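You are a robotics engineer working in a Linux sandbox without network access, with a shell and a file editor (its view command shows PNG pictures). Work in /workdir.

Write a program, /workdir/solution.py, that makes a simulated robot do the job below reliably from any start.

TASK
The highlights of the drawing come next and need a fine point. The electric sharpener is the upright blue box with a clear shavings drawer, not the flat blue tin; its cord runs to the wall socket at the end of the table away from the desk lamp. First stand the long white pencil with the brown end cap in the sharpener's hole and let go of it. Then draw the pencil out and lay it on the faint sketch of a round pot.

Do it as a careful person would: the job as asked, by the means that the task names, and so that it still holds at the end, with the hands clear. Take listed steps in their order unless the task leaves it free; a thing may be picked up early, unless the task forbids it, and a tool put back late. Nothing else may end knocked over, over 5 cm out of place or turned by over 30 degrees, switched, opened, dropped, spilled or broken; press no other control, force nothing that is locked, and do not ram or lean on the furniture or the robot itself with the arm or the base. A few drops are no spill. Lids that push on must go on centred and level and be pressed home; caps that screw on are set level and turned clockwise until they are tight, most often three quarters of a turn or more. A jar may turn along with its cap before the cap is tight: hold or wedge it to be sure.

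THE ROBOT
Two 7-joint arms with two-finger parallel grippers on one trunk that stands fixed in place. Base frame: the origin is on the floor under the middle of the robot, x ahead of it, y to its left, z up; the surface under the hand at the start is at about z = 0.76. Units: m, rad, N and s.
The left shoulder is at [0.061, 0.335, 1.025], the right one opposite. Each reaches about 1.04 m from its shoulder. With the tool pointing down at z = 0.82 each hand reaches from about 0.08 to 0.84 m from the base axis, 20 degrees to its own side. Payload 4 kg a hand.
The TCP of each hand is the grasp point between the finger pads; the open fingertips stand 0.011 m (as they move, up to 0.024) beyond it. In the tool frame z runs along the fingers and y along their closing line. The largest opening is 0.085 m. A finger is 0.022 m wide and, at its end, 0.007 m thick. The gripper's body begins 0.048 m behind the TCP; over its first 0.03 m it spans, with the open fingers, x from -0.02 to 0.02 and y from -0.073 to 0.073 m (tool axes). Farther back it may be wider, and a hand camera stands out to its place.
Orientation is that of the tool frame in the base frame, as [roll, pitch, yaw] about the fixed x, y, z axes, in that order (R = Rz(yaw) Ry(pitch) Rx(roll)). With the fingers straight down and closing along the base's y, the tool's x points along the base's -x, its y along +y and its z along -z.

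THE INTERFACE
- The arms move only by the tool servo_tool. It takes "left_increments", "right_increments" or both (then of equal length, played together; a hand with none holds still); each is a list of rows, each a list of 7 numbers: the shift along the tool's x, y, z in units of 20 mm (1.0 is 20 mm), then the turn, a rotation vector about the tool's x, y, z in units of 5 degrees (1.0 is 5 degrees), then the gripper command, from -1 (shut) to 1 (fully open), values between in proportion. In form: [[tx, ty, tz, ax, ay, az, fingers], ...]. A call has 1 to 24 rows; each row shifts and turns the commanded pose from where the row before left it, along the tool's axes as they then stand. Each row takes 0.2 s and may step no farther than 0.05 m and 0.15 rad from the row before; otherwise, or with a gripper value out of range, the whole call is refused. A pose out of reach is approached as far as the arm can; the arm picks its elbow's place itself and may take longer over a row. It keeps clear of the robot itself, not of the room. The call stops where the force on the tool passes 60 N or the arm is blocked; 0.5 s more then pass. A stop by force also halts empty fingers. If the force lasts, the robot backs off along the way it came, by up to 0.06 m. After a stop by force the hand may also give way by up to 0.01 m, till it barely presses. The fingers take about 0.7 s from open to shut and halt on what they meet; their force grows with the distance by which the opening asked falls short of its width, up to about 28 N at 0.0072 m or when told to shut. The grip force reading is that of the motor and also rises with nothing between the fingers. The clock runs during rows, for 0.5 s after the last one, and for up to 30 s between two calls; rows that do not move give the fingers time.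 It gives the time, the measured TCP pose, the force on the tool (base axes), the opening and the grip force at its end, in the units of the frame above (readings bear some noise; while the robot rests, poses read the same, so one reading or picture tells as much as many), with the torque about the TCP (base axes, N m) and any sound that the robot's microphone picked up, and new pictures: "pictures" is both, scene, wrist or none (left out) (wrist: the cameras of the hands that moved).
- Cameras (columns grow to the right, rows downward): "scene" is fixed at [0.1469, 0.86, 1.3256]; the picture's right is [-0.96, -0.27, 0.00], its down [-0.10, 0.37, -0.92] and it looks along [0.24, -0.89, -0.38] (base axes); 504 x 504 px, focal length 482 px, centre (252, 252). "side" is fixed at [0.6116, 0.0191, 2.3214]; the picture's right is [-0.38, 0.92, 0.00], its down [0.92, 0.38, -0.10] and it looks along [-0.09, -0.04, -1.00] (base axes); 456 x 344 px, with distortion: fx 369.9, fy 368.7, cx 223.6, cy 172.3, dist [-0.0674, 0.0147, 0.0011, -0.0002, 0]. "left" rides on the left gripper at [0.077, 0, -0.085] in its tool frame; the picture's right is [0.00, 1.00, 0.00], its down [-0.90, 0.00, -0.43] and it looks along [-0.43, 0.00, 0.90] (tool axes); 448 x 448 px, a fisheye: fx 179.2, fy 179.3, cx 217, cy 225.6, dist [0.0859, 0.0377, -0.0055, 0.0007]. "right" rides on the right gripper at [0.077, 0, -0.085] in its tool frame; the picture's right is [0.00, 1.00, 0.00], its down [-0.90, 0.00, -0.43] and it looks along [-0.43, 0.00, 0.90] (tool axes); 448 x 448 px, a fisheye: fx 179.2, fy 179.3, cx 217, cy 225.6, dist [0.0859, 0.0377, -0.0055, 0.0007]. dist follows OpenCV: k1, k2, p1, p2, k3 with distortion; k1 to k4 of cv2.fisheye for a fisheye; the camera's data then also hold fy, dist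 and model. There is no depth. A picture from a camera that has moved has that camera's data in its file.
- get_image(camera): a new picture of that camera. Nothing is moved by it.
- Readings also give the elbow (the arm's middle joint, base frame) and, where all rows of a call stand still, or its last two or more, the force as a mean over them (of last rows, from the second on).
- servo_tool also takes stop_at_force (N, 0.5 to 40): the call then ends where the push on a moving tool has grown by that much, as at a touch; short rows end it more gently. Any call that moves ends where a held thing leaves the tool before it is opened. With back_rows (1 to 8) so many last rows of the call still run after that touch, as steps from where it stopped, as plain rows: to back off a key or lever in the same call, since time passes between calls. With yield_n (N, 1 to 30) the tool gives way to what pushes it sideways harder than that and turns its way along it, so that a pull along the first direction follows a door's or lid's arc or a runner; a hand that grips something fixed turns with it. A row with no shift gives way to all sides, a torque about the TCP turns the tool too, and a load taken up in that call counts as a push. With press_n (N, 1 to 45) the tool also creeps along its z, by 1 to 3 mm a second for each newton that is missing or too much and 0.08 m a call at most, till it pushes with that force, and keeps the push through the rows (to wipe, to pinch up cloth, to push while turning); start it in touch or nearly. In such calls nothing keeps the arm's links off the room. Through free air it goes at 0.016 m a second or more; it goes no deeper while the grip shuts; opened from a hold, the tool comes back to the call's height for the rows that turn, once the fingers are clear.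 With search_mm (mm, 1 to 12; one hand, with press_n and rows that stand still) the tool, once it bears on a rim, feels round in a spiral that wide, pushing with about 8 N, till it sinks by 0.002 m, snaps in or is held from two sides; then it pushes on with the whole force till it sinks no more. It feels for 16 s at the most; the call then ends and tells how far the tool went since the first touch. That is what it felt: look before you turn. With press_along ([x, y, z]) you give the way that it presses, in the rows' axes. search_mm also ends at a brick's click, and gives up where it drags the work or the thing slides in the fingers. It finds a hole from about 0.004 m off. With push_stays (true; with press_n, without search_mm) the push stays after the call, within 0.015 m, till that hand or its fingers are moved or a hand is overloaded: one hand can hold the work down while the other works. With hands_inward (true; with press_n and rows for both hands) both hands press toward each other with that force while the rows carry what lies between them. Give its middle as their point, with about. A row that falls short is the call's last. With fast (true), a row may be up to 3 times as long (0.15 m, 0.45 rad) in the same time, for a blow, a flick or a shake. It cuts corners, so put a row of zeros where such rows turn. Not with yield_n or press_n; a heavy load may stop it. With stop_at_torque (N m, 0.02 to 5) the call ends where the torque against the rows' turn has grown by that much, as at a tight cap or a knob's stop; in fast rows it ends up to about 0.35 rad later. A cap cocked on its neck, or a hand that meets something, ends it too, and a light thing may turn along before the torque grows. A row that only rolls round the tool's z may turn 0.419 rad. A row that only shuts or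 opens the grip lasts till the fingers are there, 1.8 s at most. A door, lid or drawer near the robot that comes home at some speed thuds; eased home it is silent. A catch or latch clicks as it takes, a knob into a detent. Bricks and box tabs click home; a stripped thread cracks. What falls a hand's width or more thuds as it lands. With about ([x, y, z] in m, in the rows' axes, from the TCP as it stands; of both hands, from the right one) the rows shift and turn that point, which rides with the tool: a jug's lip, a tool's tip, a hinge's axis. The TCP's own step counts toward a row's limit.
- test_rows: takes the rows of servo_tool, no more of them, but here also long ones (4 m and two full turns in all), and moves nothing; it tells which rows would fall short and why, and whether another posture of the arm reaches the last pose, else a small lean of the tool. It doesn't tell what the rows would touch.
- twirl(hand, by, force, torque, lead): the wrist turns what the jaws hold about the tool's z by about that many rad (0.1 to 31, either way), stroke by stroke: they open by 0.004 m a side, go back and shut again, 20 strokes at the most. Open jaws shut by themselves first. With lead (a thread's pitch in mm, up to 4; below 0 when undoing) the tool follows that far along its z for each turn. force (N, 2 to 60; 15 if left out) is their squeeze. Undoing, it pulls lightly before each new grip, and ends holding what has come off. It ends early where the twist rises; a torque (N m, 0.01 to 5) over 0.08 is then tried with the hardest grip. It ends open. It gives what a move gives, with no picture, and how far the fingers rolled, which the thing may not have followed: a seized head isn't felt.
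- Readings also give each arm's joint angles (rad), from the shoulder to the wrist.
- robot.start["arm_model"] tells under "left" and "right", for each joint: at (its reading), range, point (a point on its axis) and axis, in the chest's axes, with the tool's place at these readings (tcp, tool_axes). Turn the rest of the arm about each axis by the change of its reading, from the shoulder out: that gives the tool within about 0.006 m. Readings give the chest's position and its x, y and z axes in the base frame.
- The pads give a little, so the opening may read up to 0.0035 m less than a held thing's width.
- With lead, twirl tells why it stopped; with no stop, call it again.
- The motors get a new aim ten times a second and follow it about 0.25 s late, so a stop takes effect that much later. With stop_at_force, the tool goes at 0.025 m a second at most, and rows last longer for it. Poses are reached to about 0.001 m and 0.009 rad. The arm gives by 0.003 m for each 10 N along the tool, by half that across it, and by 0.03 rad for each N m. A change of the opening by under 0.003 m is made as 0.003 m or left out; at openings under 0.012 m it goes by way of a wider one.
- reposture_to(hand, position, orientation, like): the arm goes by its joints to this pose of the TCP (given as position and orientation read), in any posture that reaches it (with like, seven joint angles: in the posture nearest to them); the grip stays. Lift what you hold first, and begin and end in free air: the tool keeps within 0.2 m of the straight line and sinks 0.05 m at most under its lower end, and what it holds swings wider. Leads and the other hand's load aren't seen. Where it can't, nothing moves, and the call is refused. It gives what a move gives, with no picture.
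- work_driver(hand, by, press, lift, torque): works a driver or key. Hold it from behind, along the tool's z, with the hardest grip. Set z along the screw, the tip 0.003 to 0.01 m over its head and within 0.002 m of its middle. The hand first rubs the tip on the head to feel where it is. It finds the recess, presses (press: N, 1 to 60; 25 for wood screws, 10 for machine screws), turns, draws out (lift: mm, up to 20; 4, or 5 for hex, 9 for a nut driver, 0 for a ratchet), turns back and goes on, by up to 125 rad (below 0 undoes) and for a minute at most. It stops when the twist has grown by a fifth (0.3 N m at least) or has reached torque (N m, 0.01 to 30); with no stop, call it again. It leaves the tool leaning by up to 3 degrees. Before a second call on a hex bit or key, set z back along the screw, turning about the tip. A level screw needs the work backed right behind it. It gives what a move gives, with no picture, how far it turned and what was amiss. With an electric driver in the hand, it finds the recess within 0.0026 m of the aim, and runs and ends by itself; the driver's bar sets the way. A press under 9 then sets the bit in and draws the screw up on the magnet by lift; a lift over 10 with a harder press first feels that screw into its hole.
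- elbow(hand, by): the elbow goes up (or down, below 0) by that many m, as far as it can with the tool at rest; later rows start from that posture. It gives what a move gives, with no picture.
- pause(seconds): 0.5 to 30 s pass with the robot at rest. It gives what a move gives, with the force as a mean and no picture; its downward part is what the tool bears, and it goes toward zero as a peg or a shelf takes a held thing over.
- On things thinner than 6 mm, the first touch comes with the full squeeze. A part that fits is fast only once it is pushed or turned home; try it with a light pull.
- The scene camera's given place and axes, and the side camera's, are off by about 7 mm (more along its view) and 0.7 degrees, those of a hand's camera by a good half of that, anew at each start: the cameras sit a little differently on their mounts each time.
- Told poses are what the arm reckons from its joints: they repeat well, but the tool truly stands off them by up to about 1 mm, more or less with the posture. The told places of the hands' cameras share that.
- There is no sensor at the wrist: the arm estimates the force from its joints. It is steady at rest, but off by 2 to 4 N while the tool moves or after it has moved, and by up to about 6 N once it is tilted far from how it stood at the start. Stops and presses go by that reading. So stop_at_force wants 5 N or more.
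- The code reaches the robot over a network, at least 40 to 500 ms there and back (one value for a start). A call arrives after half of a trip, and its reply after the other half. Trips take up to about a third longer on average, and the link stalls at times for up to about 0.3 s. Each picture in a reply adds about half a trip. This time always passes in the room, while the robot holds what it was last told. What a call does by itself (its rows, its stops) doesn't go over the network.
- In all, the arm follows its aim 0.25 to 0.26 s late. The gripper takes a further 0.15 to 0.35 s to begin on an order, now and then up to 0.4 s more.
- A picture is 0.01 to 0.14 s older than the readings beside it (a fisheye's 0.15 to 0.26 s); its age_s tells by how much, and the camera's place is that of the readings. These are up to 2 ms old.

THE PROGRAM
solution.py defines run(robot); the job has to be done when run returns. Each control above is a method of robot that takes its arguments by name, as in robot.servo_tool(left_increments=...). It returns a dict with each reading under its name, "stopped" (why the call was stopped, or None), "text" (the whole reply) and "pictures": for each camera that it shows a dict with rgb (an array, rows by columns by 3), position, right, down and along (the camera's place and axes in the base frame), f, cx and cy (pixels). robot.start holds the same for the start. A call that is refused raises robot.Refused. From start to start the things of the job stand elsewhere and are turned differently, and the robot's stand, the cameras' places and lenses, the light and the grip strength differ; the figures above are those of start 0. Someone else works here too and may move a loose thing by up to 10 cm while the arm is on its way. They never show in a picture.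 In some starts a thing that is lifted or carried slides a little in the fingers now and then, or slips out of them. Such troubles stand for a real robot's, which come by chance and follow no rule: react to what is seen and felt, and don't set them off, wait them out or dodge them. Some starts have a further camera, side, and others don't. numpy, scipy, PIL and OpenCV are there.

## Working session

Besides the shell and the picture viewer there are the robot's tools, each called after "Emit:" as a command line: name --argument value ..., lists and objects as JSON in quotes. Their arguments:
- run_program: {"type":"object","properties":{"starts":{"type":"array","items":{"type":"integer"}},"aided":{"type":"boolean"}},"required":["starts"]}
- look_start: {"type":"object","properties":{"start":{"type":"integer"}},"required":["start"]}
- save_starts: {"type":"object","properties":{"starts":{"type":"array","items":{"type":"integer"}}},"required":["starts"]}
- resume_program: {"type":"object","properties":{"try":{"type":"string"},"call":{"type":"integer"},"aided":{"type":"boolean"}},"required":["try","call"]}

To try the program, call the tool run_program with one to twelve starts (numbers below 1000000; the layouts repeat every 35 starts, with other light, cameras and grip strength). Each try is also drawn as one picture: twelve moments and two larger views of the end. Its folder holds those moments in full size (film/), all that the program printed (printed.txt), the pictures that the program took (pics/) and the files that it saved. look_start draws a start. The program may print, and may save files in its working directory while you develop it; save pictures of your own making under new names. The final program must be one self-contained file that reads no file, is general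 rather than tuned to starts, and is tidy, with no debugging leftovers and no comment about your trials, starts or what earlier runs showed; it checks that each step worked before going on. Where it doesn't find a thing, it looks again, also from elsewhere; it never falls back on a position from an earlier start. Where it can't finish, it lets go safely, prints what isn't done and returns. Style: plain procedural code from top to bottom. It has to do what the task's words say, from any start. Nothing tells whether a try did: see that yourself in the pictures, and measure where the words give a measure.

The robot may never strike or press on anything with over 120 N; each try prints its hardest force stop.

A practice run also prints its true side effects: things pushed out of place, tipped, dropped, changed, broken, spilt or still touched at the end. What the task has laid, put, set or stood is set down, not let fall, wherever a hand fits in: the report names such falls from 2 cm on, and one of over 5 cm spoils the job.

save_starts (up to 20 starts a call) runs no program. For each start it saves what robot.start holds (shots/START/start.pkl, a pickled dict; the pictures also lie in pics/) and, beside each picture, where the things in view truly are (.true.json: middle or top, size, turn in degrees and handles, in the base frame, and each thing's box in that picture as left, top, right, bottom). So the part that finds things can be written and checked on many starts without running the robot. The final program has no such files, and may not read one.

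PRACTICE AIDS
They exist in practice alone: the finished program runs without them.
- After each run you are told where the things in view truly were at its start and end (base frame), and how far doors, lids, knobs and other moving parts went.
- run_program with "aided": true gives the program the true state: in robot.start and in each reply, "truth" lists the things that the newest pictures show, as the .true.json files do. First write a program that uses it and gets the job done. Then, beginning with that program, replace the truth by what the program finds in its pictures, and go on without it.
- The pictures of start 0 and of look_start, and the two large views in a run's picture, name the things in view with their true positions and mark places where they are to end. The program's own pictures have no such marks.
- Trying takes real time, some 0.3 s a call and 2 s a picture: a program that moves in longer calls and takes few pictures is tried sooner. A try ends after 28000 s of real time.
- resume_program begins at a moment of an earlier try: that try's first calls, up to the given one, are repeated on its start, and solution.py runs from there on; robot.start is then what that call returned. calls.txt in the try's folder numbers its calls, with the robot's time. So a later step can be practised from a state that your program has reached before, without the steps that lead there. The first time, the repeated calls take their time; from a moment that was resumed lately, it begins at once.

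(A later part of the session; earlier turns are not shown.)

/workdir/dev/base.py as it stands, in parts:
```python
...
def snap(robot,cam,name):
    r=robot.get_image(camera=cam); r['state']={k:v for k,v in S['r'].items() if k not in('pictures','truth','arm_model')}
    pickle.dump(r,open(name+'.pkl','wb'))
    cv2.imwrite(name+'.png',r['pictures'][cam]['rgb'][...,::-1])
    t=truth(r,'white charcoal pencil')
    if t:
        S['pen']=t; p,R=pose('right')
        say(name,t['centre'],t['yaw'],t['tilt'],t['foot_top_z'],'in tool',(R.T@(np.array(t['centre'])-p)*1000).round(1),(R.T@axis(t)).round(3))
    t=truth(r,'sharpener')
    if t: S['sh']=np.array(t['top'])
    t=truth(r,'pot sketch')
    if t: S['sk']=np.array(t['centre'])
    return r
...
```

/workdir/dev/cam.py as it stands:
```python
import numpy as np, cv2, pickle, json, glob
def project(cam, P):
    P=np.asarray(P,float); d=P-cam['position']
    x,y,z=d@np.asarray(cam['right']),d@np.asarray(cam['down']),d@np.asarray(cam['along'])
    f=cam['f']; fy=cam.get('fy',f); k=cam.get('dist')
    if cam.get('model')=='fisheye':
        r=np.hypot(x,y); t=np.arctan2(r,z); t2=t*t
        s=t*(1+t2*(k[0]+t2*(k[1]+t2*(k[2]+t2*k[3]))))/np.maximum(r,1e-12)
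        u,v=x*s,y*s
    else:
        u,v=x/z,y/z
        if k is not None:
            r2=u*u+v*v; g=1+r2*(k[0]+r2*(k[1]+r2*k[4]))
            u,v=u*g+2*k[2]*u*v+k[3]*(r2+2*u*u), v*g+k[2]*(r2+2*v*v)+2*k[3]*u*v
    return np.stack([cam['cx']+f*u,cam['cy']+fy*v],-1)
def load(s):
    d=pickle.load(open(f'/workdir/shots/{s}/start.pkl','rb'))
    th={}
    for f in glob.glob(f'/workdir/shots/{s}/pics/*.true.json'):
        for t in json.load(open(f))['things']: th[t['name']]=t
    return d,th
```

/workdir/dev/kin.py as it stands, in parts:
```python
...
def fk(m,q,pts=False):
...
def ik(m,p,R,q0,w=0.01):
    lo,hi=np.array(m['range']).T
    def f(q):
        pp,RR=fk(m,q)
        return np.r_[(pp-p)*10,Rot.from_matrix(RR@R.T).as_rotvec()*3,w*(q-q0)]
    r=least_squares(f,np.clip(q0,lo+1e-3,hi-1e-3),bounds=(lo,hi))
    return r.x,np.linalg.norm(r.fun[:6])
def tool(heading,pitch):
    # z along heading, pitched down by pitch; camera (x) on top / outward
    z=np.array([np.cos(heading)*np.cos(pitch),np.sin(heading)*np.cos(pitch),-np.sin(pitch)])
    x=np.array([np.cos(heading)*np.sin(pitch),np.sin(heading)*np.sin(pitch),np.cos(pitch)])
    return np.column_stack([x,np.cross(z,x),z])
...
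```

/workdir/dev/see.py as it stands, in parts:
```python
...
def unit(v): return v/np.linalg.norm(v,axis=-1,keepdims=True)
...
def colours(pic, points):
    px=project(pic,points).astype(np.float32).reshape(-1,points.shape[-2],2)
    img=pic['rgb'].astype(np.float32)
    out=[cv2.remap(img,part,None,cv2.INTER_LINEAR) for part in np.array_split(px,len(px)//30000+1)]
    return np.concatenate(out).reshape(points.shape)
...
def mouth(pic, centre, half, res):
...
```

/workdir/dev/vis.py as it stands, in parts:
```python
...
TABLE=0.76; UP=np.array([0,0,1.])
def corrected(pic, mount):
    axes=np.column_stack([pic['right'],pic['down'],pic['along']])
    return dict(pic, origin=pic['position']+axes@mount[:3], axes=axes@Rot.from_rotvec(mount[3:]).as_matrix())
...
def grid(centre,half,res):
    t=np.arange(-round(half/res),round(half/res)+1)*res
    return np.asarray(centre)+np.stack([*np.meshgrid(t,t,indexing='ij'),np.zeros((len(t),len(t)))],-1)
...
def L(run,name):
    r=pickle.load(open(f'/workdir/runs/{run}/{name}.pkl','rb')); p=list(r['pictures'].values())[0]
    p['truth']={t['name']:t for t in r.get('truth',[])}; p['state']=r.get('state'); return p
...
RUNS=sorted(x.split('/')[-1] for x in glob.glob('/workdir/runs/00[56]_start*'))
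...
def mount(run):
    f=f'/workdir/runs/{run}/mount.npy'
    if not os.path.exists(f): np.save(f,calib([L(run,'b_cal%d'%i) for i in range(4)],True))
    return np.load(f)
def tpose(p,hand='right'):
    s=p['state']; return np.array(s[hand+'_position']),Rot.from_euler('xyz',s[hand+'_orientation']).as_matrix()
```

View /workdir/view/z.png

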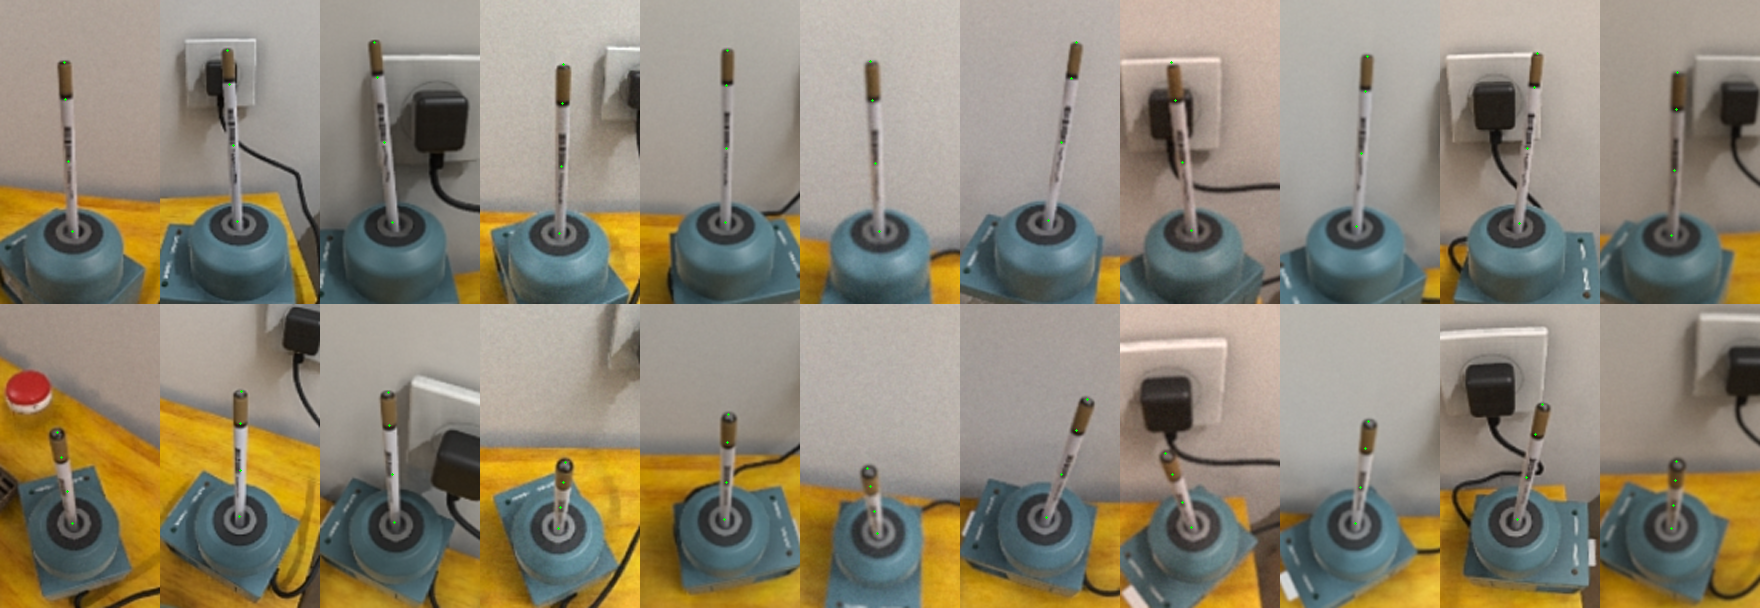

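```bash
cd /workdir/dev && cat > t11.py <<'EOF'
from see import *
def sketch(pic,dbg):
    pts=grid([0.65,0.35,TABLE],0.55,0.002); top=colours(pic,pts)
    paper=(top[...,2]>0.75*top[...,0])&(top[...,2]>90)
    paper=cv2.morphologyEx(paper.astype(np.uint8),cv2.MORPH_OPEN,np.ones((5,5)))
    grey=cv2.GaussianBlur(top.mean(-1),(0,0),1)
    ink=1-grey/(cv2.morphologyEx(grey,cv2.MORPH_CLOSE,np.ones((21,21)))+1e-3)
    out=[]
    im=top.clip(0,255).astype(np.uint8)[...,::-1].copy()
    for c in cv2.findContours(paper,cv2.RETR_EXTERNAL,cv2.CHAIN_APPROX_SIMPLE)[0]:
        mid,size,turn=cv2.minAreaRect(c)
        if np.abs(np.sort(size)*0.002-[0.21,0.297]).max()>0.04: continue
        inside=cv2.fillConvexPoly(np.zeros_like(paper),np.int32(cv2.boxPoints((mid,np.subtract(size,16),turn))),1)>0
        cv2.polylines(im,[np.int32(cv2.boxPoints((mid,size,turn)))],True,(0,0,255))
        out.append([*pts[round(mid[1]),round(mid[0])][:2]*100,*np.sort(size)*2,*np.percentile(ink[inside],[50,90,97])*100])
    dbg.append(im[120:420:,100:])
    return np.array(out)
ims=[]
for run in RUNS:
    p=corrected(L(run,'a_left'),np.zeros(6)); print(run,p['truth']['pot sketch']['centre'],p['truth']['pot sketch']['yaw']); print(sketch(p,ims))
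ims.append(0*ims[0])
cv2.imwrite('/workdir/view/z.png',np.vstack([np.hstack(ims[i:i+4]) for i in (0,4,8)]))
print([ (k,v['centre'] if 'centre' in v else v['top']) for k,v in p['truth'].items()])
EOF
python3 t11.py
```

```text
Traceback (most recent call last):
  File "/workdir/dev/t11.py", line 20, in <module>
    p=corrected(L(run,'a_left'),np.zeros(6)); print(run,p['truth']['pot sketch']['centre'],p['truth']['pot sketch']['yaw']); print(sketch(p,ims))
                                                                                           ~~~~~~~~~~~~~~~~~~~~~~~~^^^^^^^
KeyError: 'yaw'
```

View /workdir/view/z.png

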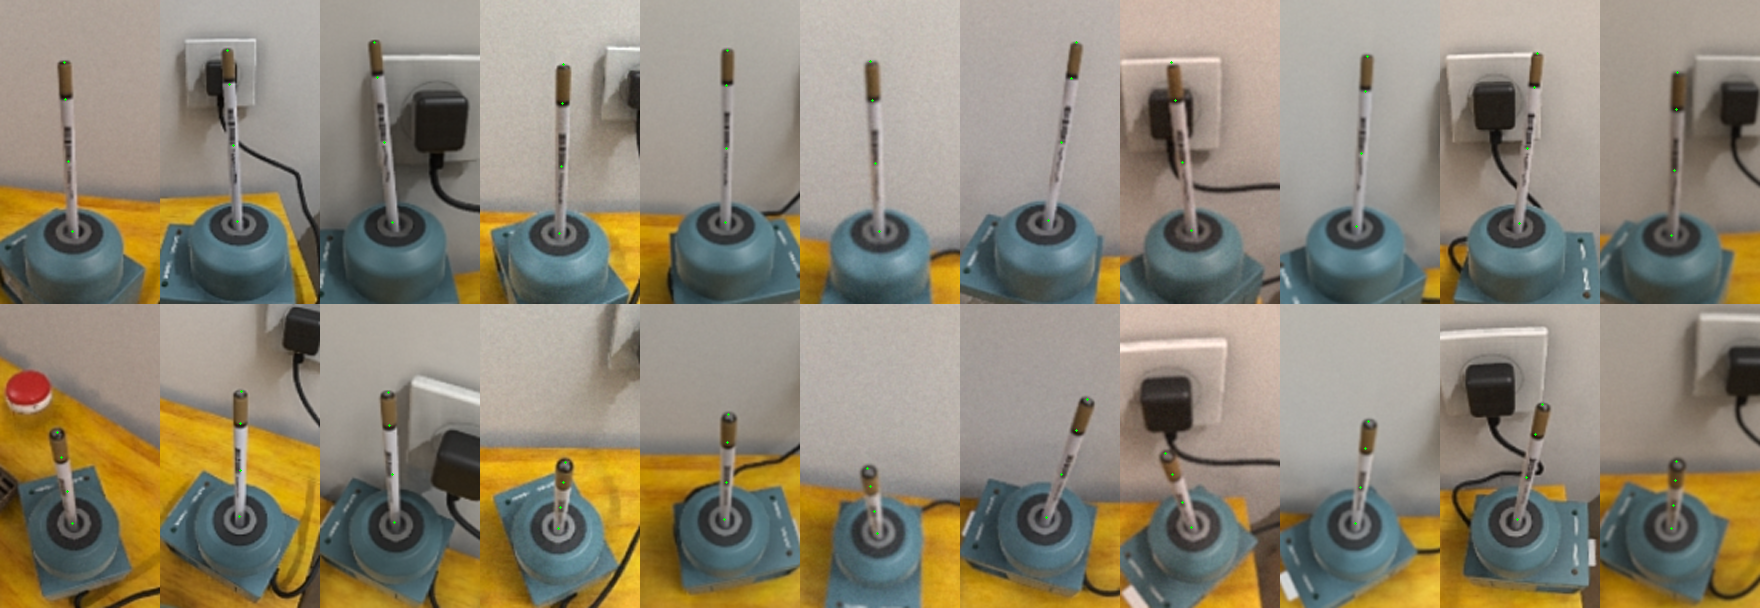

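```bash
cd /workdir/dev && sed -i "s/,p\['truth'\]\['pot sketch'\]\['yaw'\]//" t11.py && python3 t11.py
```

```text
005_start1 [0.702, 0.299, 0.76]
[[ 69.8   29.8  207.71 292.61   0.21   1.91   7.4 ]
 [ 66.    64.   204.87 291.7    0.52  24.51  36.51]]
005_start19 [0.652, 0.249, 0.76]
[[ 65.    25.2  204.92 288.33   0.17   2.06   7.38]
 [ 61.6   80.6  188.   290.     0.12   0.45   0.72]
 [ 61.4   58.8  203.51 287.81   0.32  23.87  36.37]]
005_start4 [0.652, 0.199, 0.76]
[[ 65.2   19.8  210.24 297.2    0.35   3.05   9.05]
 [ 61.4   78.2  213.28 299.23   0.2    0.61   0.8 ]
 [ 61.4   54.4  211.82 299.47   0.5   25.07  37.82]]
006_start10 [0.652, 0.249, 0.76]
[[ 65.    24.8  210.81 297.19   0.41   2.63   8.38]
 [ 61.2   81.2  178.   298.     0.27   0.74   0.94]
 [ 61.2   59.4  210.4  297.76   0.56  23.9   36.32]]
006_start11 [0.702, 0.199, 0.76]
[[ 70.2   20.   212.37 300.99   0.33   2.96   9.19]
 [ 66.4   79.   214.39 302.19   0.29   0.72   0.93]
 [ 66.4   55.   213.07 302.21   0.6   25.13  38.14]]
006_start14 [0.702, 0.249, 0.76]
[[ 70.4   25.4  209.54 296.42   0.48   2.28   7.94]
 [ 66.8   81.2  174.   298.     0.44   1.09   1.39]
 [ 66.6   59.8  210.92 297.99   0.7   23.71  36.32]]
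006_start3 [0.652, 0.199, 0.76]
[[ 65.8   20.6  205.29 291.57   0.18   2.52   8.24]
 [ 62.4   78.2  210.66 294.94   0.16   0.5    0.73]
 [ 62.2   54.6  208.35 293.5    0.46  23.95  36.17]]
006_start5 [0.652, 0.299, 0.76]
[[ 65.4   29.6  211.51 298.24   0.49   2.68   8.  ]
 [ 61.6   64.2  211.03 298.17   0.74  23.06  34.53]]
006_start7 [0.652, 0.249, 0.76]
[[ 65.6   25.2  207.78 292.61   0.63   2.99   9.09]
 [ 61.6   81.2  178.   294.     0.58   1.41   1.79]
 [ 61.8   59.6  208.35 294.43   1.06  24.27  36.66]]
006_start8 [0.652, 0.299, 0.76]
[[ 65.    29.8  207.24 291.5    1.09   3.41   9.29]
 [ 61.4   63.8  205.63 291.19   1.62  25.7   39.04]]
006_start9 [0.702, 0.249, 0.76]
[[ 69.8   25.2  205.43 291.19   0.52   2.92   8.44]
 [ 66.4   81.4  181.33 290.83   0.37   0.95   1.26]
 [ 66.2   59.4  205.42 291.52   0.8   24.28  35.96]]
[('white charcoal pencil', [0.397, -0.246, 0.764]), ('sharpener', [0.972, -0.355, 0.825]), ('pot sketch', [0.702, 0.249, 0.76]), ('sponge', [0.555, -0.41, 0.776]), ('medium charcoal pencil', [0.42, 0.4, 0.763]), ('paper blending stump', [0.34, 0.4, 0.766]), ('electric eraser', [0.687, -0.39, 0.769]), ('sandpaper block', [0.57, -0.17, 0.764]), ('hard charcoal pencil', [0.69, -0.335, 0.763]), ('thin paper stump', [0.68, -0.295, 0.764]), ('small blending brush', [0.69, -0.25, 0.764]), ('finished leaf study', [0.665, 0.595, 0.76]), ('pencil pot', [0.79, -0.41, 0.81]), ('vinyl eraser', [0.66, -0.08, 0.766])]
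```

View /workdir/view/z.png

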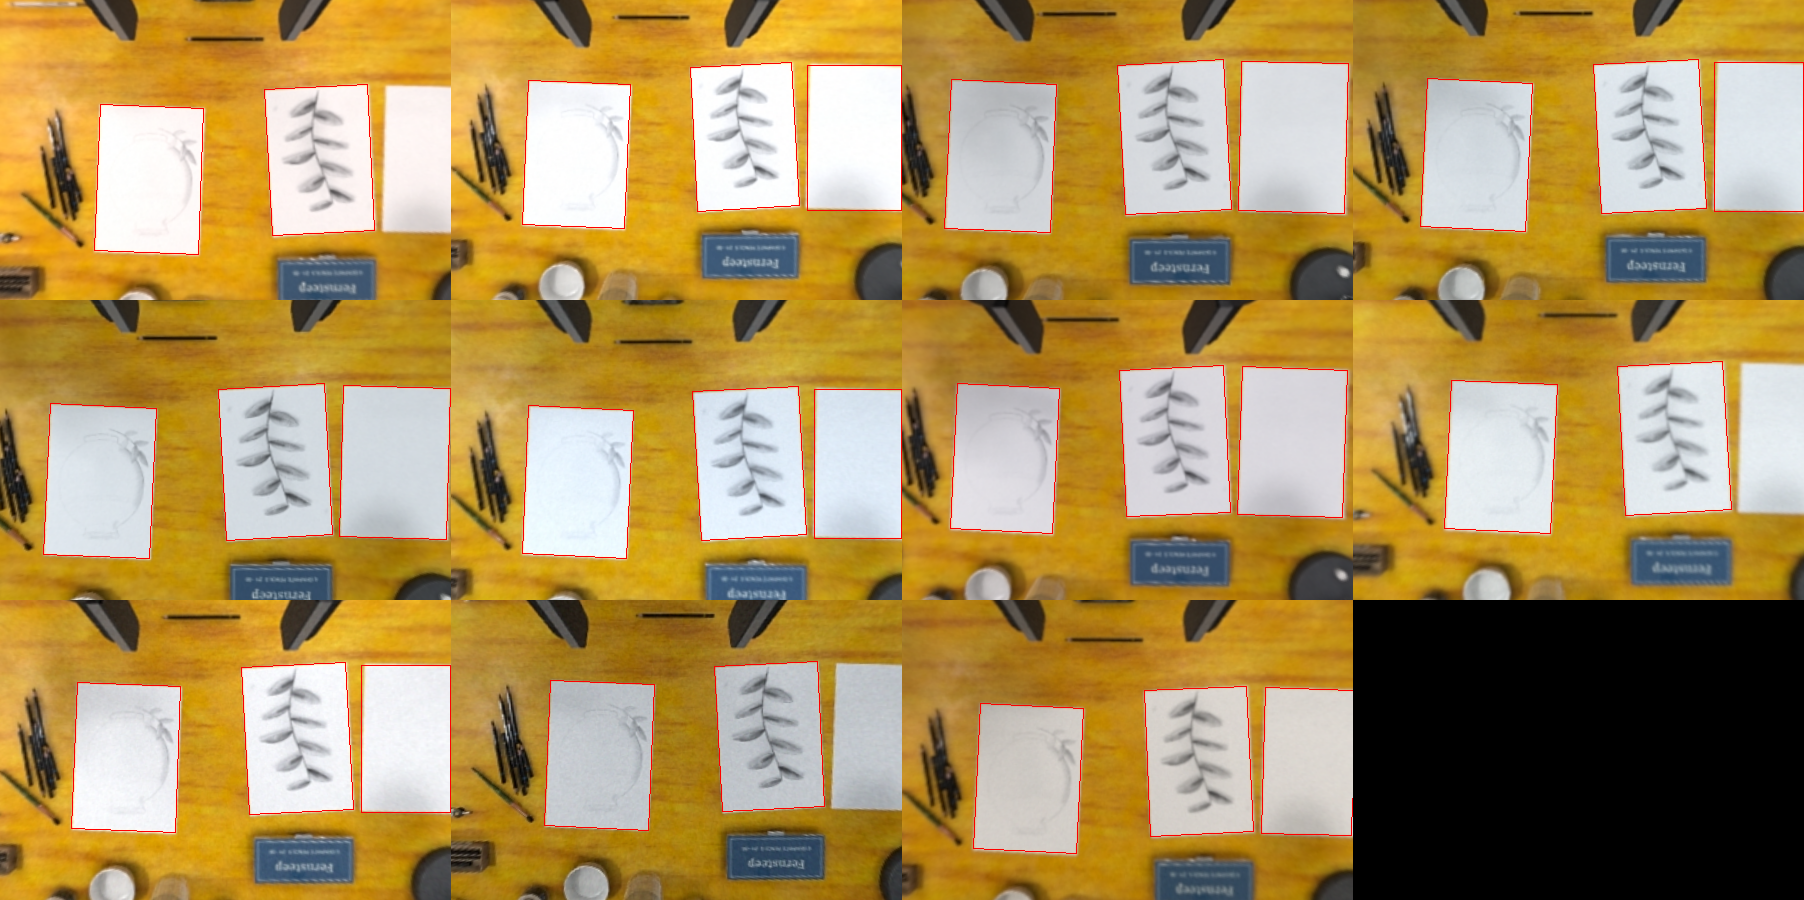

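```bash
cd /workdir/dev && cat > t12.py <<'EOF'
from see import *
def meet(ps,pts):
    A=np.zeros((3,3));b=np.zeros(3)
    for p,x in zip(ps,pts):
        d=unit(x-p['origin']); M=np.eye(3)-np.outer(d,d); A+=M; b+=M@p['origin']
    return np.linalg.solve(A,b)
ims=[]
for run in RUNS:
    m=mount(run); c=np.array(L(run,'c_ring0')['truth']['sharpener']['top'])
    ps=[corrected(L(run,n),m) for n in('f_ring1','f_ring2')]
    X=meet(ps[:2],[mouth(p,c,0.006,0.0002)[0] for p in ps[:2]])
    row=[]
    for n in ['g_close','h_in']:
        pic=corrected(L(run,n),m); p,R=tpose(pic); f=R[:,2]*[1,1,0]; l=R[:,1]
        a,b=np.meshgrid(np.arange(0.05,-0.05,-0.0003),np.arange(-0.024,0.024,0.0003),indexing='ij')
        im=colours(pic,X+a[...,None]*f+b[...,None]*l).clip(0,255).astype(np.uint8)[...,::-1].copy()
        for r in (0.013,0.0215): cv2.circle(im,(80,167),int(r/0.0003),(0,255,0),1)
        row.append(im); print(run,n,(p+R@[-0.109,0,0.020]-X)*1000,pic['state']['right_ft_force'],pic['state']['stopped'])
    ims.append(np.vstack(row))
cv2.imwrite('/workdir/view/z.png',np.hstack(ims))
EOF
python3 t12.py; grep -A14 "g_over" ../runs/006_start9/log.txt | cut -c1-200
```

```text
005_start1 g_close [ 1.16 -1.23  0.51] [1.4, 1.2, 1.3] None
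005_start1 h_in [  1.51  -2.   -39.56] [0.6, 0.3, 2.8] stopped in row 7 (right hand): the force on the tool changed by as much as was asked; the commanded pose now lies on the row's line, as far along as the tool got
005_start19 g_close [1.11 0.01 1.33] [1.4, -0.6, -1.5] None
005_start19 h_in [  0.74  -1.44 -40.76] [3.6, 0.5, -1.0] stopped in row 9 (right hand): the force on the tool changed by as much as was asked; the commanded pose now lies on the row's line, as far along as the tool got
005_start4 g_close [ 0.03 -0.07  1.83] [3.5, -0.5, -5.5] None
005_start4 h_in [  0.5   -0.57 -41.64] [1.3, 1.3, 1.3] None
006_start10 g_close [ 2.11 -0.16 -0.34] [-0.2, 3.3, 0.5] None
006_start10 h_in [  1.7    0.35 -40.84] [-0.4, 2.3, -0.2] stopped in row 8 (right hand): the force on the tool changed by as much as was asked; the commanded pose now lies on the row's line, as far along as the tool got
006_start11 g_close [ 1.47 -1.91  1.81] [-0.5, -1.2, -1.0] None
006_start11 h_in [  1.32  -1.28 -42.38] [-0.5, -1.0, -1.7] stopped in row 10 (right hand): the force on the tool changed by as much as was asked; the commanded pose now lies on the row's line, as far along as the tool got
006_start14 g_close [-1.2   1.07  0.75] [0.9, 2.4, 1.6] None
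006_start14 h_in [  0.14   0.66 -42.44] [0.6, 1.4, 4.6] None
006_start3 g_close [2.37 0.6  0.01] [-5.4, -1.3, 1.3] None
006_start3 h_in [  2.75   0.58 -42.84] [-4.0, 0.2, -0.3] stopped in row 10 (right hand): the force on the tool changed by as much as was asked; the commanded pose now lies on the row's line, as far along as the tool got
006_start5 g_close [ 0.58  1.76 -0.45] [1.7, 0.2, -1.1] None
006_start5 h_in [  1.04   1.66 -42.45] [1.3, 2.6, 0.6] stopped in row 9 (right hand): the force on the tool changed by as much as was asked; the commanded pose now lies on the row's line, as far along as the tool got
006_start7 g_close [1.66 1.54 1.09] [1.4, 0.7, 1.5] None
006_start7 h_in [  1.89   1.07 -41.74] [2.1, 0.0, 1.4] stopped in row 10 (right hand): the force on the tool changed by as much as was asked; the commanded pose now lies on the row's line, as far along as the tool got
006_start8 g_close [1.28 2.85 0.29] [-0.2, -1.5, 1.2] None
006_start8 h_in [  2.34   1.98 -42.05] [-0.3, -1.1, 0.8] stopped in row 10 (right hand): the force on the tool changed by as much as was asked; the commanded pose now lies on the row's line, as far along as the tool got
006_start9 g_close [0.15 1.75 0.37] [-2.6, -1.1, 0.1] None
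006_start9 h_in [  0.18   1.77 -38.29] [-0.2, -1.0, 2.0] stopped in row 8 (right hand): the force on the tool changed by as much as was asked; the commanded pose now lies on the row's line, as far along as the tool got
## g_over [0.973, -0.354, 0.969] -6.0 91 [0.887, 1.05] in tool [-31.1  -0.8  20.2] [-1.    -0.     0.015]
## tip [-0.1121 -0.0008  0.0215]
move right err [0.4 0.4 0.4] [-1. -1. -1.] t 79.9 p [0.9524, -0.3542, 0.9794] F [-2.1, -1.3, -0.1] w 0.0068 q [0.267, 1.168, 0.586, 1.332, -0.042, -0.843, -0.504] stop None
move right err [0.5 0.2 0. ] [-1. -1.  0.] t 81.3 p [0.9525, -0.3544, 0.977] F [-2.6, -1.1, 0.1] w 0.0068 q [0.265, 1.171, 0.586, 1.332, -0.044, -0.846, -0.503] stop None
## g_close [0.972, -0.355, 0.946] -6.0 91 [0.865, 1.027] in tool [-31.    0.1  19.5] [-1.     0.     0.016]
move right err [ 0.5 -0.  -0.1] [-1. -1. -2.] t 83.1 p [0.9525, -0.3546, 0.9739] F [-2.1, -1.0, -0.2] w 0.0068 q [0.265, 1.178, 0.585, 1.33, -0.049, -0.85, -0.501] stop None
move right err [ 0.4  0.2 -0.2] [ 0.  0. -3.] t 84.5 p [0.9524, -0.3544, 0.9708] F [-2.2, -0.7, 0.2] w 0.0068 q [0.265, 1.183, 0.583, 1.33, -0.052, -0.853, -0.499] stop None
move right err [0.2 0.1 0. ] [-0. -0. -0.] t 85.8 p [0.9522, -0.3545, 0.968] F [-2.3, -0.7, 0.2] w 0.0068 q [0.264, 1.189, 0.583, 1.328, -0.054, -0.857, -0.499] stop None
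move right err [0.3 0.2 0.5] [ 0.  0. -3.] t 87.3 p [0.9523, -0.3544, 0.9645] F [-2.8, -0.6, 0.8] w 0.0068 q [0.264, 1.194, 0.581, 1.326, -0.058, -0.862, -0.497] stop None
move right err [-0. -0.  0.] [-0. -0. -0.] t 89.5 p [0.952, -0.3546, 0.954] F [-2.4, -0.6, 1.8] w 0.0068 q [0.262, 1.213, 0.578, 1.323, -0.07, -0.873, -0.49] stop None
move right err [0.1 0.4 0.3] [-0. -0. -0.] t 91.6 p [0.9521, -0.3542, 0.9383] F [-1.1, -1.6, 1.7] w 0.0068 q [0.258, 1.243, 0.572, 1.312, -0.087, -0.892, -0.483] stop None
move right err [0.3 0.3 9.3] [-2. -3. -1.] t 94.1 p [0.9523, -0.3543, 0.9383] F [-0.2, -1.0, 2.0] w 0.0068 q [0.258, 1.243, 0.571, 1.312, -0.089, -0.894, -0.48] stop stopped in row 8 (right hand): the
## h_in [0.972, -0.355, 0.906] -8.0 91 [0.825, 0.987] in tool [-32.4   0.2  19.6] [-1.     0.     0.014]
grip t 96.8 p [0.9517, -0.3544, 0.9378] F [-0.4, -1.1, 1.0] w 0.0852 q [0.258, 1.244, 0.571, 1.312, -0.089, -0.894, -0.48] stop None
## h_open [0.965, -0.357, 0.906] 13.0 97 [0.824, 0.987] in tool [-31.8   2.2  13.3] [-0.993 -0.031  0.116]
```

View /workdir/view/z.png

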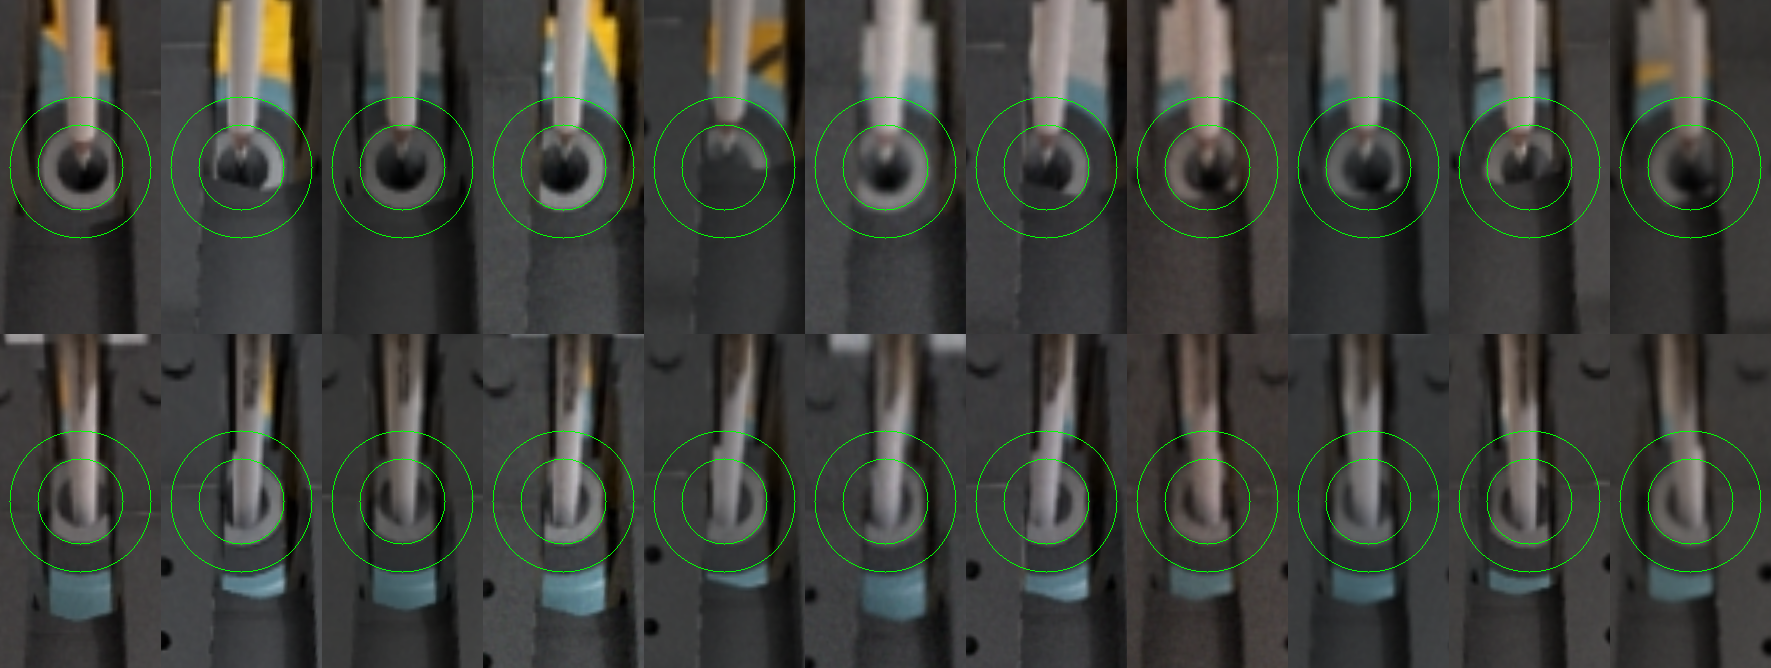

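```bash
cd /workdir/dev && cat > t13.py <<'EOF'
from cam import load
from kin import *
np.set_printoptions(precision=2,suppress=True,linewidth=200)
d,th=load(0); print(np.array(d['arm_model']['right']['range']).T); print(np.array(d['arm_model']['left']['range']).T)
for s in range(20):
    d,th=load(s); t=th['white charcoal pencil']; a=np.radians(t['yaw']); c=np.array(t['centre']); u=np.array([np.cos(a),np.sin(a),0])
    g=c-0.028*u; w=g*[1,1,0]+[0,0,0.784+0.3095]
    print(s,c,t['yaw'],'reach %.3f'%np.linalg.norm(w-[0.061,-0.335,1.025]),'centre reach %.3f'%np.linalg.norm(c*[1,1,0]+[0,0,1.0935]-[0.061,-0.335,1.025]),th['sharpener']['top'],'side' in d['pictures'],np.array(d['left_position']),np.array(d['right_position']))
EOF
python3 t13.py
```

```text
[[-3.05 -2.2  -3.05  0.03 -3.05 -2.04 -3.05]
 [ 3.05  2.2   3.05  2.53  3.05  2.04  3.05]]
[[-3.05 -2.2  -3.05  0.03 -3.05 -2.04 -3.05]
 [ 3.05  2.2   3.05  2.53  3.05  2.04  3.05]]
0 [ 0.26 -0.14  0.76] -4.0 reach 0.270 centre reach 0.287 [0.886, -0.376, 0.825] True [0.45 0.1  1.11] [ 0.4  -0.22  1.11]
1 [0.35 0.1  0.76] -90.0 reach 0.548 centre reach 0.525 [0.903, -0.174, 0.825] True [0.39 0.25 1.11] [ 0.44 -0.12  1.1 ]
2 [ 0.3  -0.23  0.76] 6.0 reach 0.249 centre reach 0.275 [0.852, -0.313, 0.825] True [0.54 0.07 1.04] [ 0.4  -0.23  1.1 ]
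3 [ 0.52 -0.07  0.76] 174.0 reach 0.558 centre reach 0.535 [0.969, -0.311, 0.825] True [0.45 0.11 1.06] [ 0.47 -0.28  1.08]
4 [ 0.41 -0.24  0.76] 123.0 reach 0.379 centre reach 0.370 [0.998, -0.437, 0.825] True [0.46 0.04 1.15] [ 0.49 -0.4   1.1 ]
5 [0.26 0.08 0.76] -40.0 reach 0.471 centre reach 0.464 [0.959, -0.385, 0.825] True [0.44 0.14 1.09] [ 0.44 -0.15  1.09]
6 [ 0.29 -0.18  0.76] -75.0 reach 0.293 centre reach 0.282 [0.971, -0.287, 0.825] True [0.45 0.11 1.11] [ 0.42 -0.2   1.09]
7 [ 0.47 -0.04  0.76] 12.0 reach 0.481 centre reach 0.506 [0.981, -0.305, 0.825] True [0.42 0.18 1.12] [ 0.49 -0.23  1.07]
8 [0.31 0.1  0.76] -69.0 reach 0.530 centre reach 0.512 [0.947, -0.384, 0.825] True [0.5  0.21 1.04] [ 0.43 -0.17  1.11]
9 [ 0.4  -0.25  0.76] 164.0 reach 0.378 centre reach 0.354 [0.972, -0.355, 0.825] True [0.45 0.08 1.06] [ 0.5  -0.36  1.06]
10 [ 0.34 -0.05  0.76] 23.0 reach 0.380 centre reach 0.405 [0.883, -0.329, 0.825] True [0.45 0.11 1.13] [ 0.46 -0.28  1.05]
11 [ 0.35 -0.23  0.76] -19.0 reach 0.295 centre reach 0.316 [0.95, -0.335, 0.825] True [0.45 0.11 1.11] [ 0.45 -0.31  1.06]
12 [ 0.26 -0.26  0.76] -38.0 reach 0.209 centre reach 0.222 [0.933, -0.391, 0.825] True [0.44 0.12 1.13] [ 0.43 -0.34  1.09]
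13 [ 0.27 -0.22  0.76] -96.0 reach 0.261 centre reach 0.245 [0.985, -0.27, 0.825] True [0.44 0.15 1.11] [ 0.47 -0.28  1.07]
14 [ 0.37 -0.12  0.76] 45.0 reach 0.350 centre reach 0.377 [0.995, -0.219, 0.825] True [0.51 0.2  1.04] [ 0.43 -0.18  1.07]
15 [ 0.27 -0.1   0.76] -39.0 reach 0.320 centre reach 0.320 [0.919, -0.404, 0.825] True [0.44 0.13 1.05] [ 0.4  -0.22  1.11]
16 [0.38 0.02 0.76] -161.0 reach 0.507 centre reach 0.483 [0.973, -0.347, 0.825] True [0.41 0.2  1.08] [ 0.48 -0.26  1.06]
17 [0.28 0.   0.76] 82.0 reach 0.382 centre reach 0.407 [0.817, -0.227, 0.825] True [0.48 0.26 1.06] [ 0.42 -0.18  1.07]
18 [ 0.34 -0.07  0.76] -163.0 reach 0.415 centre reach 0.390 [0.971, -0.396, 0.825] True [0.43 0.15 1.06] [ 0.42 -0.18  1.11]
19 [ 0.25 -0.13  0.76] 150.0 reach 0.291 centre reach 0.285 [0.858, -0.422, 0.825] True [0.44 0.12 1.05] [ 0.38 -0.27  1.14]
```

```bash
cd /workdir/dev && cat > t14.py <<'EOF'
from cam import load
from kin import *
np.set_printoptions(precision=2,suppress=True,linewidth=200)
d,th=load(0)
for h,sy in(('left',1),('right',-1)):
    m=d['arm_model'][h]
    for p,hd,pi in [((0.48,0.48,1.08),0,1.25),((0.36,0.1,1.03),0,np.pi/2),((0.36,0.1,1.03),0.5,np.pi/2),((0.5,0.17,0.96),0.3*-sy,np.pi/2)]:
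        p=np.array(p)*[1,sy,1]; b=np.arctan2(p[1]-0.335*sy,p[0]-0.061)
        q,e=ik(m,p,tool(hd,pi),np.array([b,0.4,0,1.4,0,1.2,hd-b]))
        print(h,p,hd,'bearing %.2f'%b,q,round(e,4),fk(m,q,True)[2][3])
EOF
python3 t14.py; grep -h repost ../runs/006_start[359]/log.txt | cut -c1-180; grep -B1 -h -E "## (k_over|d_low0|h_in)" ../runs/006_start*/log.txt | grep -o "q \[.*\]"
```

```text
left [0.48 0.48 1.08] 0 bearing 0.33 [-0.18  0.11  0.29  1.68 -0.2   1.07  0.54] 0.0001 [0.11 0.34 1.44]
left [0.36 0.1  1.03] 0 bearing -0.67 [ 0.32  0.22 -0.41  1.69  0.09  1.26 -0.75] 0.0001 [0.15 0.31 1.44]
left [0.36 0.1  1.03] 0.5 bearing -0.67 [ 0.41  0.21 -0.29  1.69  0.06  1.25 -1.22] 0.0002 [0.14 0.3  1.44]
left [0.5  0.17 0.96] -0.3 bearing -0.36 [ 0.2   0.47 -0.22  1.55  0.11  1.14 -0.14] 0.0 [0.25 0.3  1.4 ]
right [ 0.48 -0.48  1.08] 0 bearing -0.33 [-0.42  0.12  0.02  1.68 -0.16  1.06  0.5 ] 0.0 [ 0.1  -0.35  1.44]
right [ 0.36 -0.1   1.03] 0 bearing 0.67 [ 0.65  0.19 -0.    1.7   0.    1.25 -0.65] 0.0 [ 0.13 -0.29  1.44]
right [ 0.36 -0.1   1.03] 0.5 bearing 0.67 [ 0.65  0.19 -0.    1.7   0.    1.25 -0.15] 0.0 [ 0.13 -0.29  1.44]
right [ 0.5  -0.17  0.96] 0.3 bearing 0.36 [ 0.35  0.45  0.    1.56 -0.    1.13 -0.05] 0.0 [ 0.23 -0.27  1.4 ]
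repost [-0.1 -0.2  0.1] t 7.3 p [0.4999, 0.4198, 1.0501] F [0.4, 0.2, 1.5] w 0.0853 q [-0.504, 0.145, -0.286, 1.749, -0.033, 0.942, 0.244] stop None
repost [-0.5 -0.1  0.3] t 18.6 p [0.4195, -0.1001, 1.0503] F [1.0, 0.3, -1.3] w 0.0853 q [0.541, 0.29, -0.033, 1.499, 0.01, 1.351, -0.576] stop None
repost [-0.2 -0.5  0. ] t 7.3 p [0.4998, 0.4195, 1.05] F [2.1, -0.1, -0.4] w 0.0853 q [-0.524, 0.148, -0.304, 1.747, -0.037, 0.944, 0.251] stop None
repost [ 0.2  0.  -0.1] t 18.9 p [0.4202, -0.1, 1.0499] F [-0.3, 0.1, -0.2] w 0.0853 q [0.525, 0.293, -0.051, 1.497, 0.012, 1.353, -0.576] stop None
repost [-0.2  0.3  0. ] t 7.3 p [0.4998, 0.4203, 1.05] F [2.0, -0.8, -0.7] w 0.0852 q [-0.475, 0.143, -0.246, 1.749, -0.049, 0.944, 0.258] stop None
repost [0.1 0.  0. ] t 17.0 p [0.4201, -0.1, 1.05] F [-0.9, 0.5, -0.8] w 0.0852 q [0.56, 0.288, -0.005, 1.504, 0.0, 1.346, -0.569] stop None
q [0.225, 0.73, -0.836, 2.07, 0.846, 0.728, 1.93]
q [0.182, 1.093, 0.295, 1.67, -0.035, -1.166, -0.25]
q [0.524, 1.141, -0.974, 1.004, 1.321, 1.04, 2.138]
q [-0.052, 0.518, -0.576, 2.342, 0.684, 0.443, 1.717]
q [0.091, 1.162, 0.188, 1.396, -0.012, -0.979, -0.161]
q [0.492, 1.093, -0.789, 0.986, 1.154, 0.953, 2.187]
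q [0.721, 0.51, 0.194, 2.19, -0.209, 0.459, -2.716]
q [0.311, 1.269, 0.433, 1.162, -0.059, -0.822, -0.37]
q [0.569, 1.194, -0.906, 0.785, 1.229, 1.052, 2.283]
q [0.361, 0.841, -0.213, 1.431, 0.206, 0.89, -0.738]
q [0.251, 1.223, 0.457, 1.319, -0.065, -0.918, -0.387]
q [0.389, 1.136, -1.11, 1.178, 1.457, 1.089, 2.011]
q [0.716, 0.824, -0.74, 1.761, 0.716, 0.85, 0.649]
q [0.133, 1.192, 0.374, 1.354, -0.051, -0.935, -0.316]
q [0.661, 1.185, -0.86, 0.775, 1.182, 1.042, 2.297]
q [0.086, 0.925, -0.93, 1.721, 0.888, 0.972, 1.979]
q [0.183, 1.218, 0.318, 1.258, -0.049, -0.883, -0.267]
q [0.524, 1.143, -0.976, 1.002, 1.323, 1.042, 2.14]
q [0.71, 0.887, -0.654, 1.543, 0.625, 0.929, 0.37]
q [0.218, 1.215, 0.529, 1.408, -0.077, -0.977, -0.454]
q [0.604, 1.265, -1.159, 0.791, 1.464, 1.154, 2.253]
q [0.04, 0.562, -0.222, 2.08, 0.237, 0.52, -0.716]
q [0.258, 1.243, 0.571, 1.312, -0.089, -0.894, -0.48]
q [0.539, 1.246, -1.082, 0.771, 1.393, 1.129, 2.271]
```

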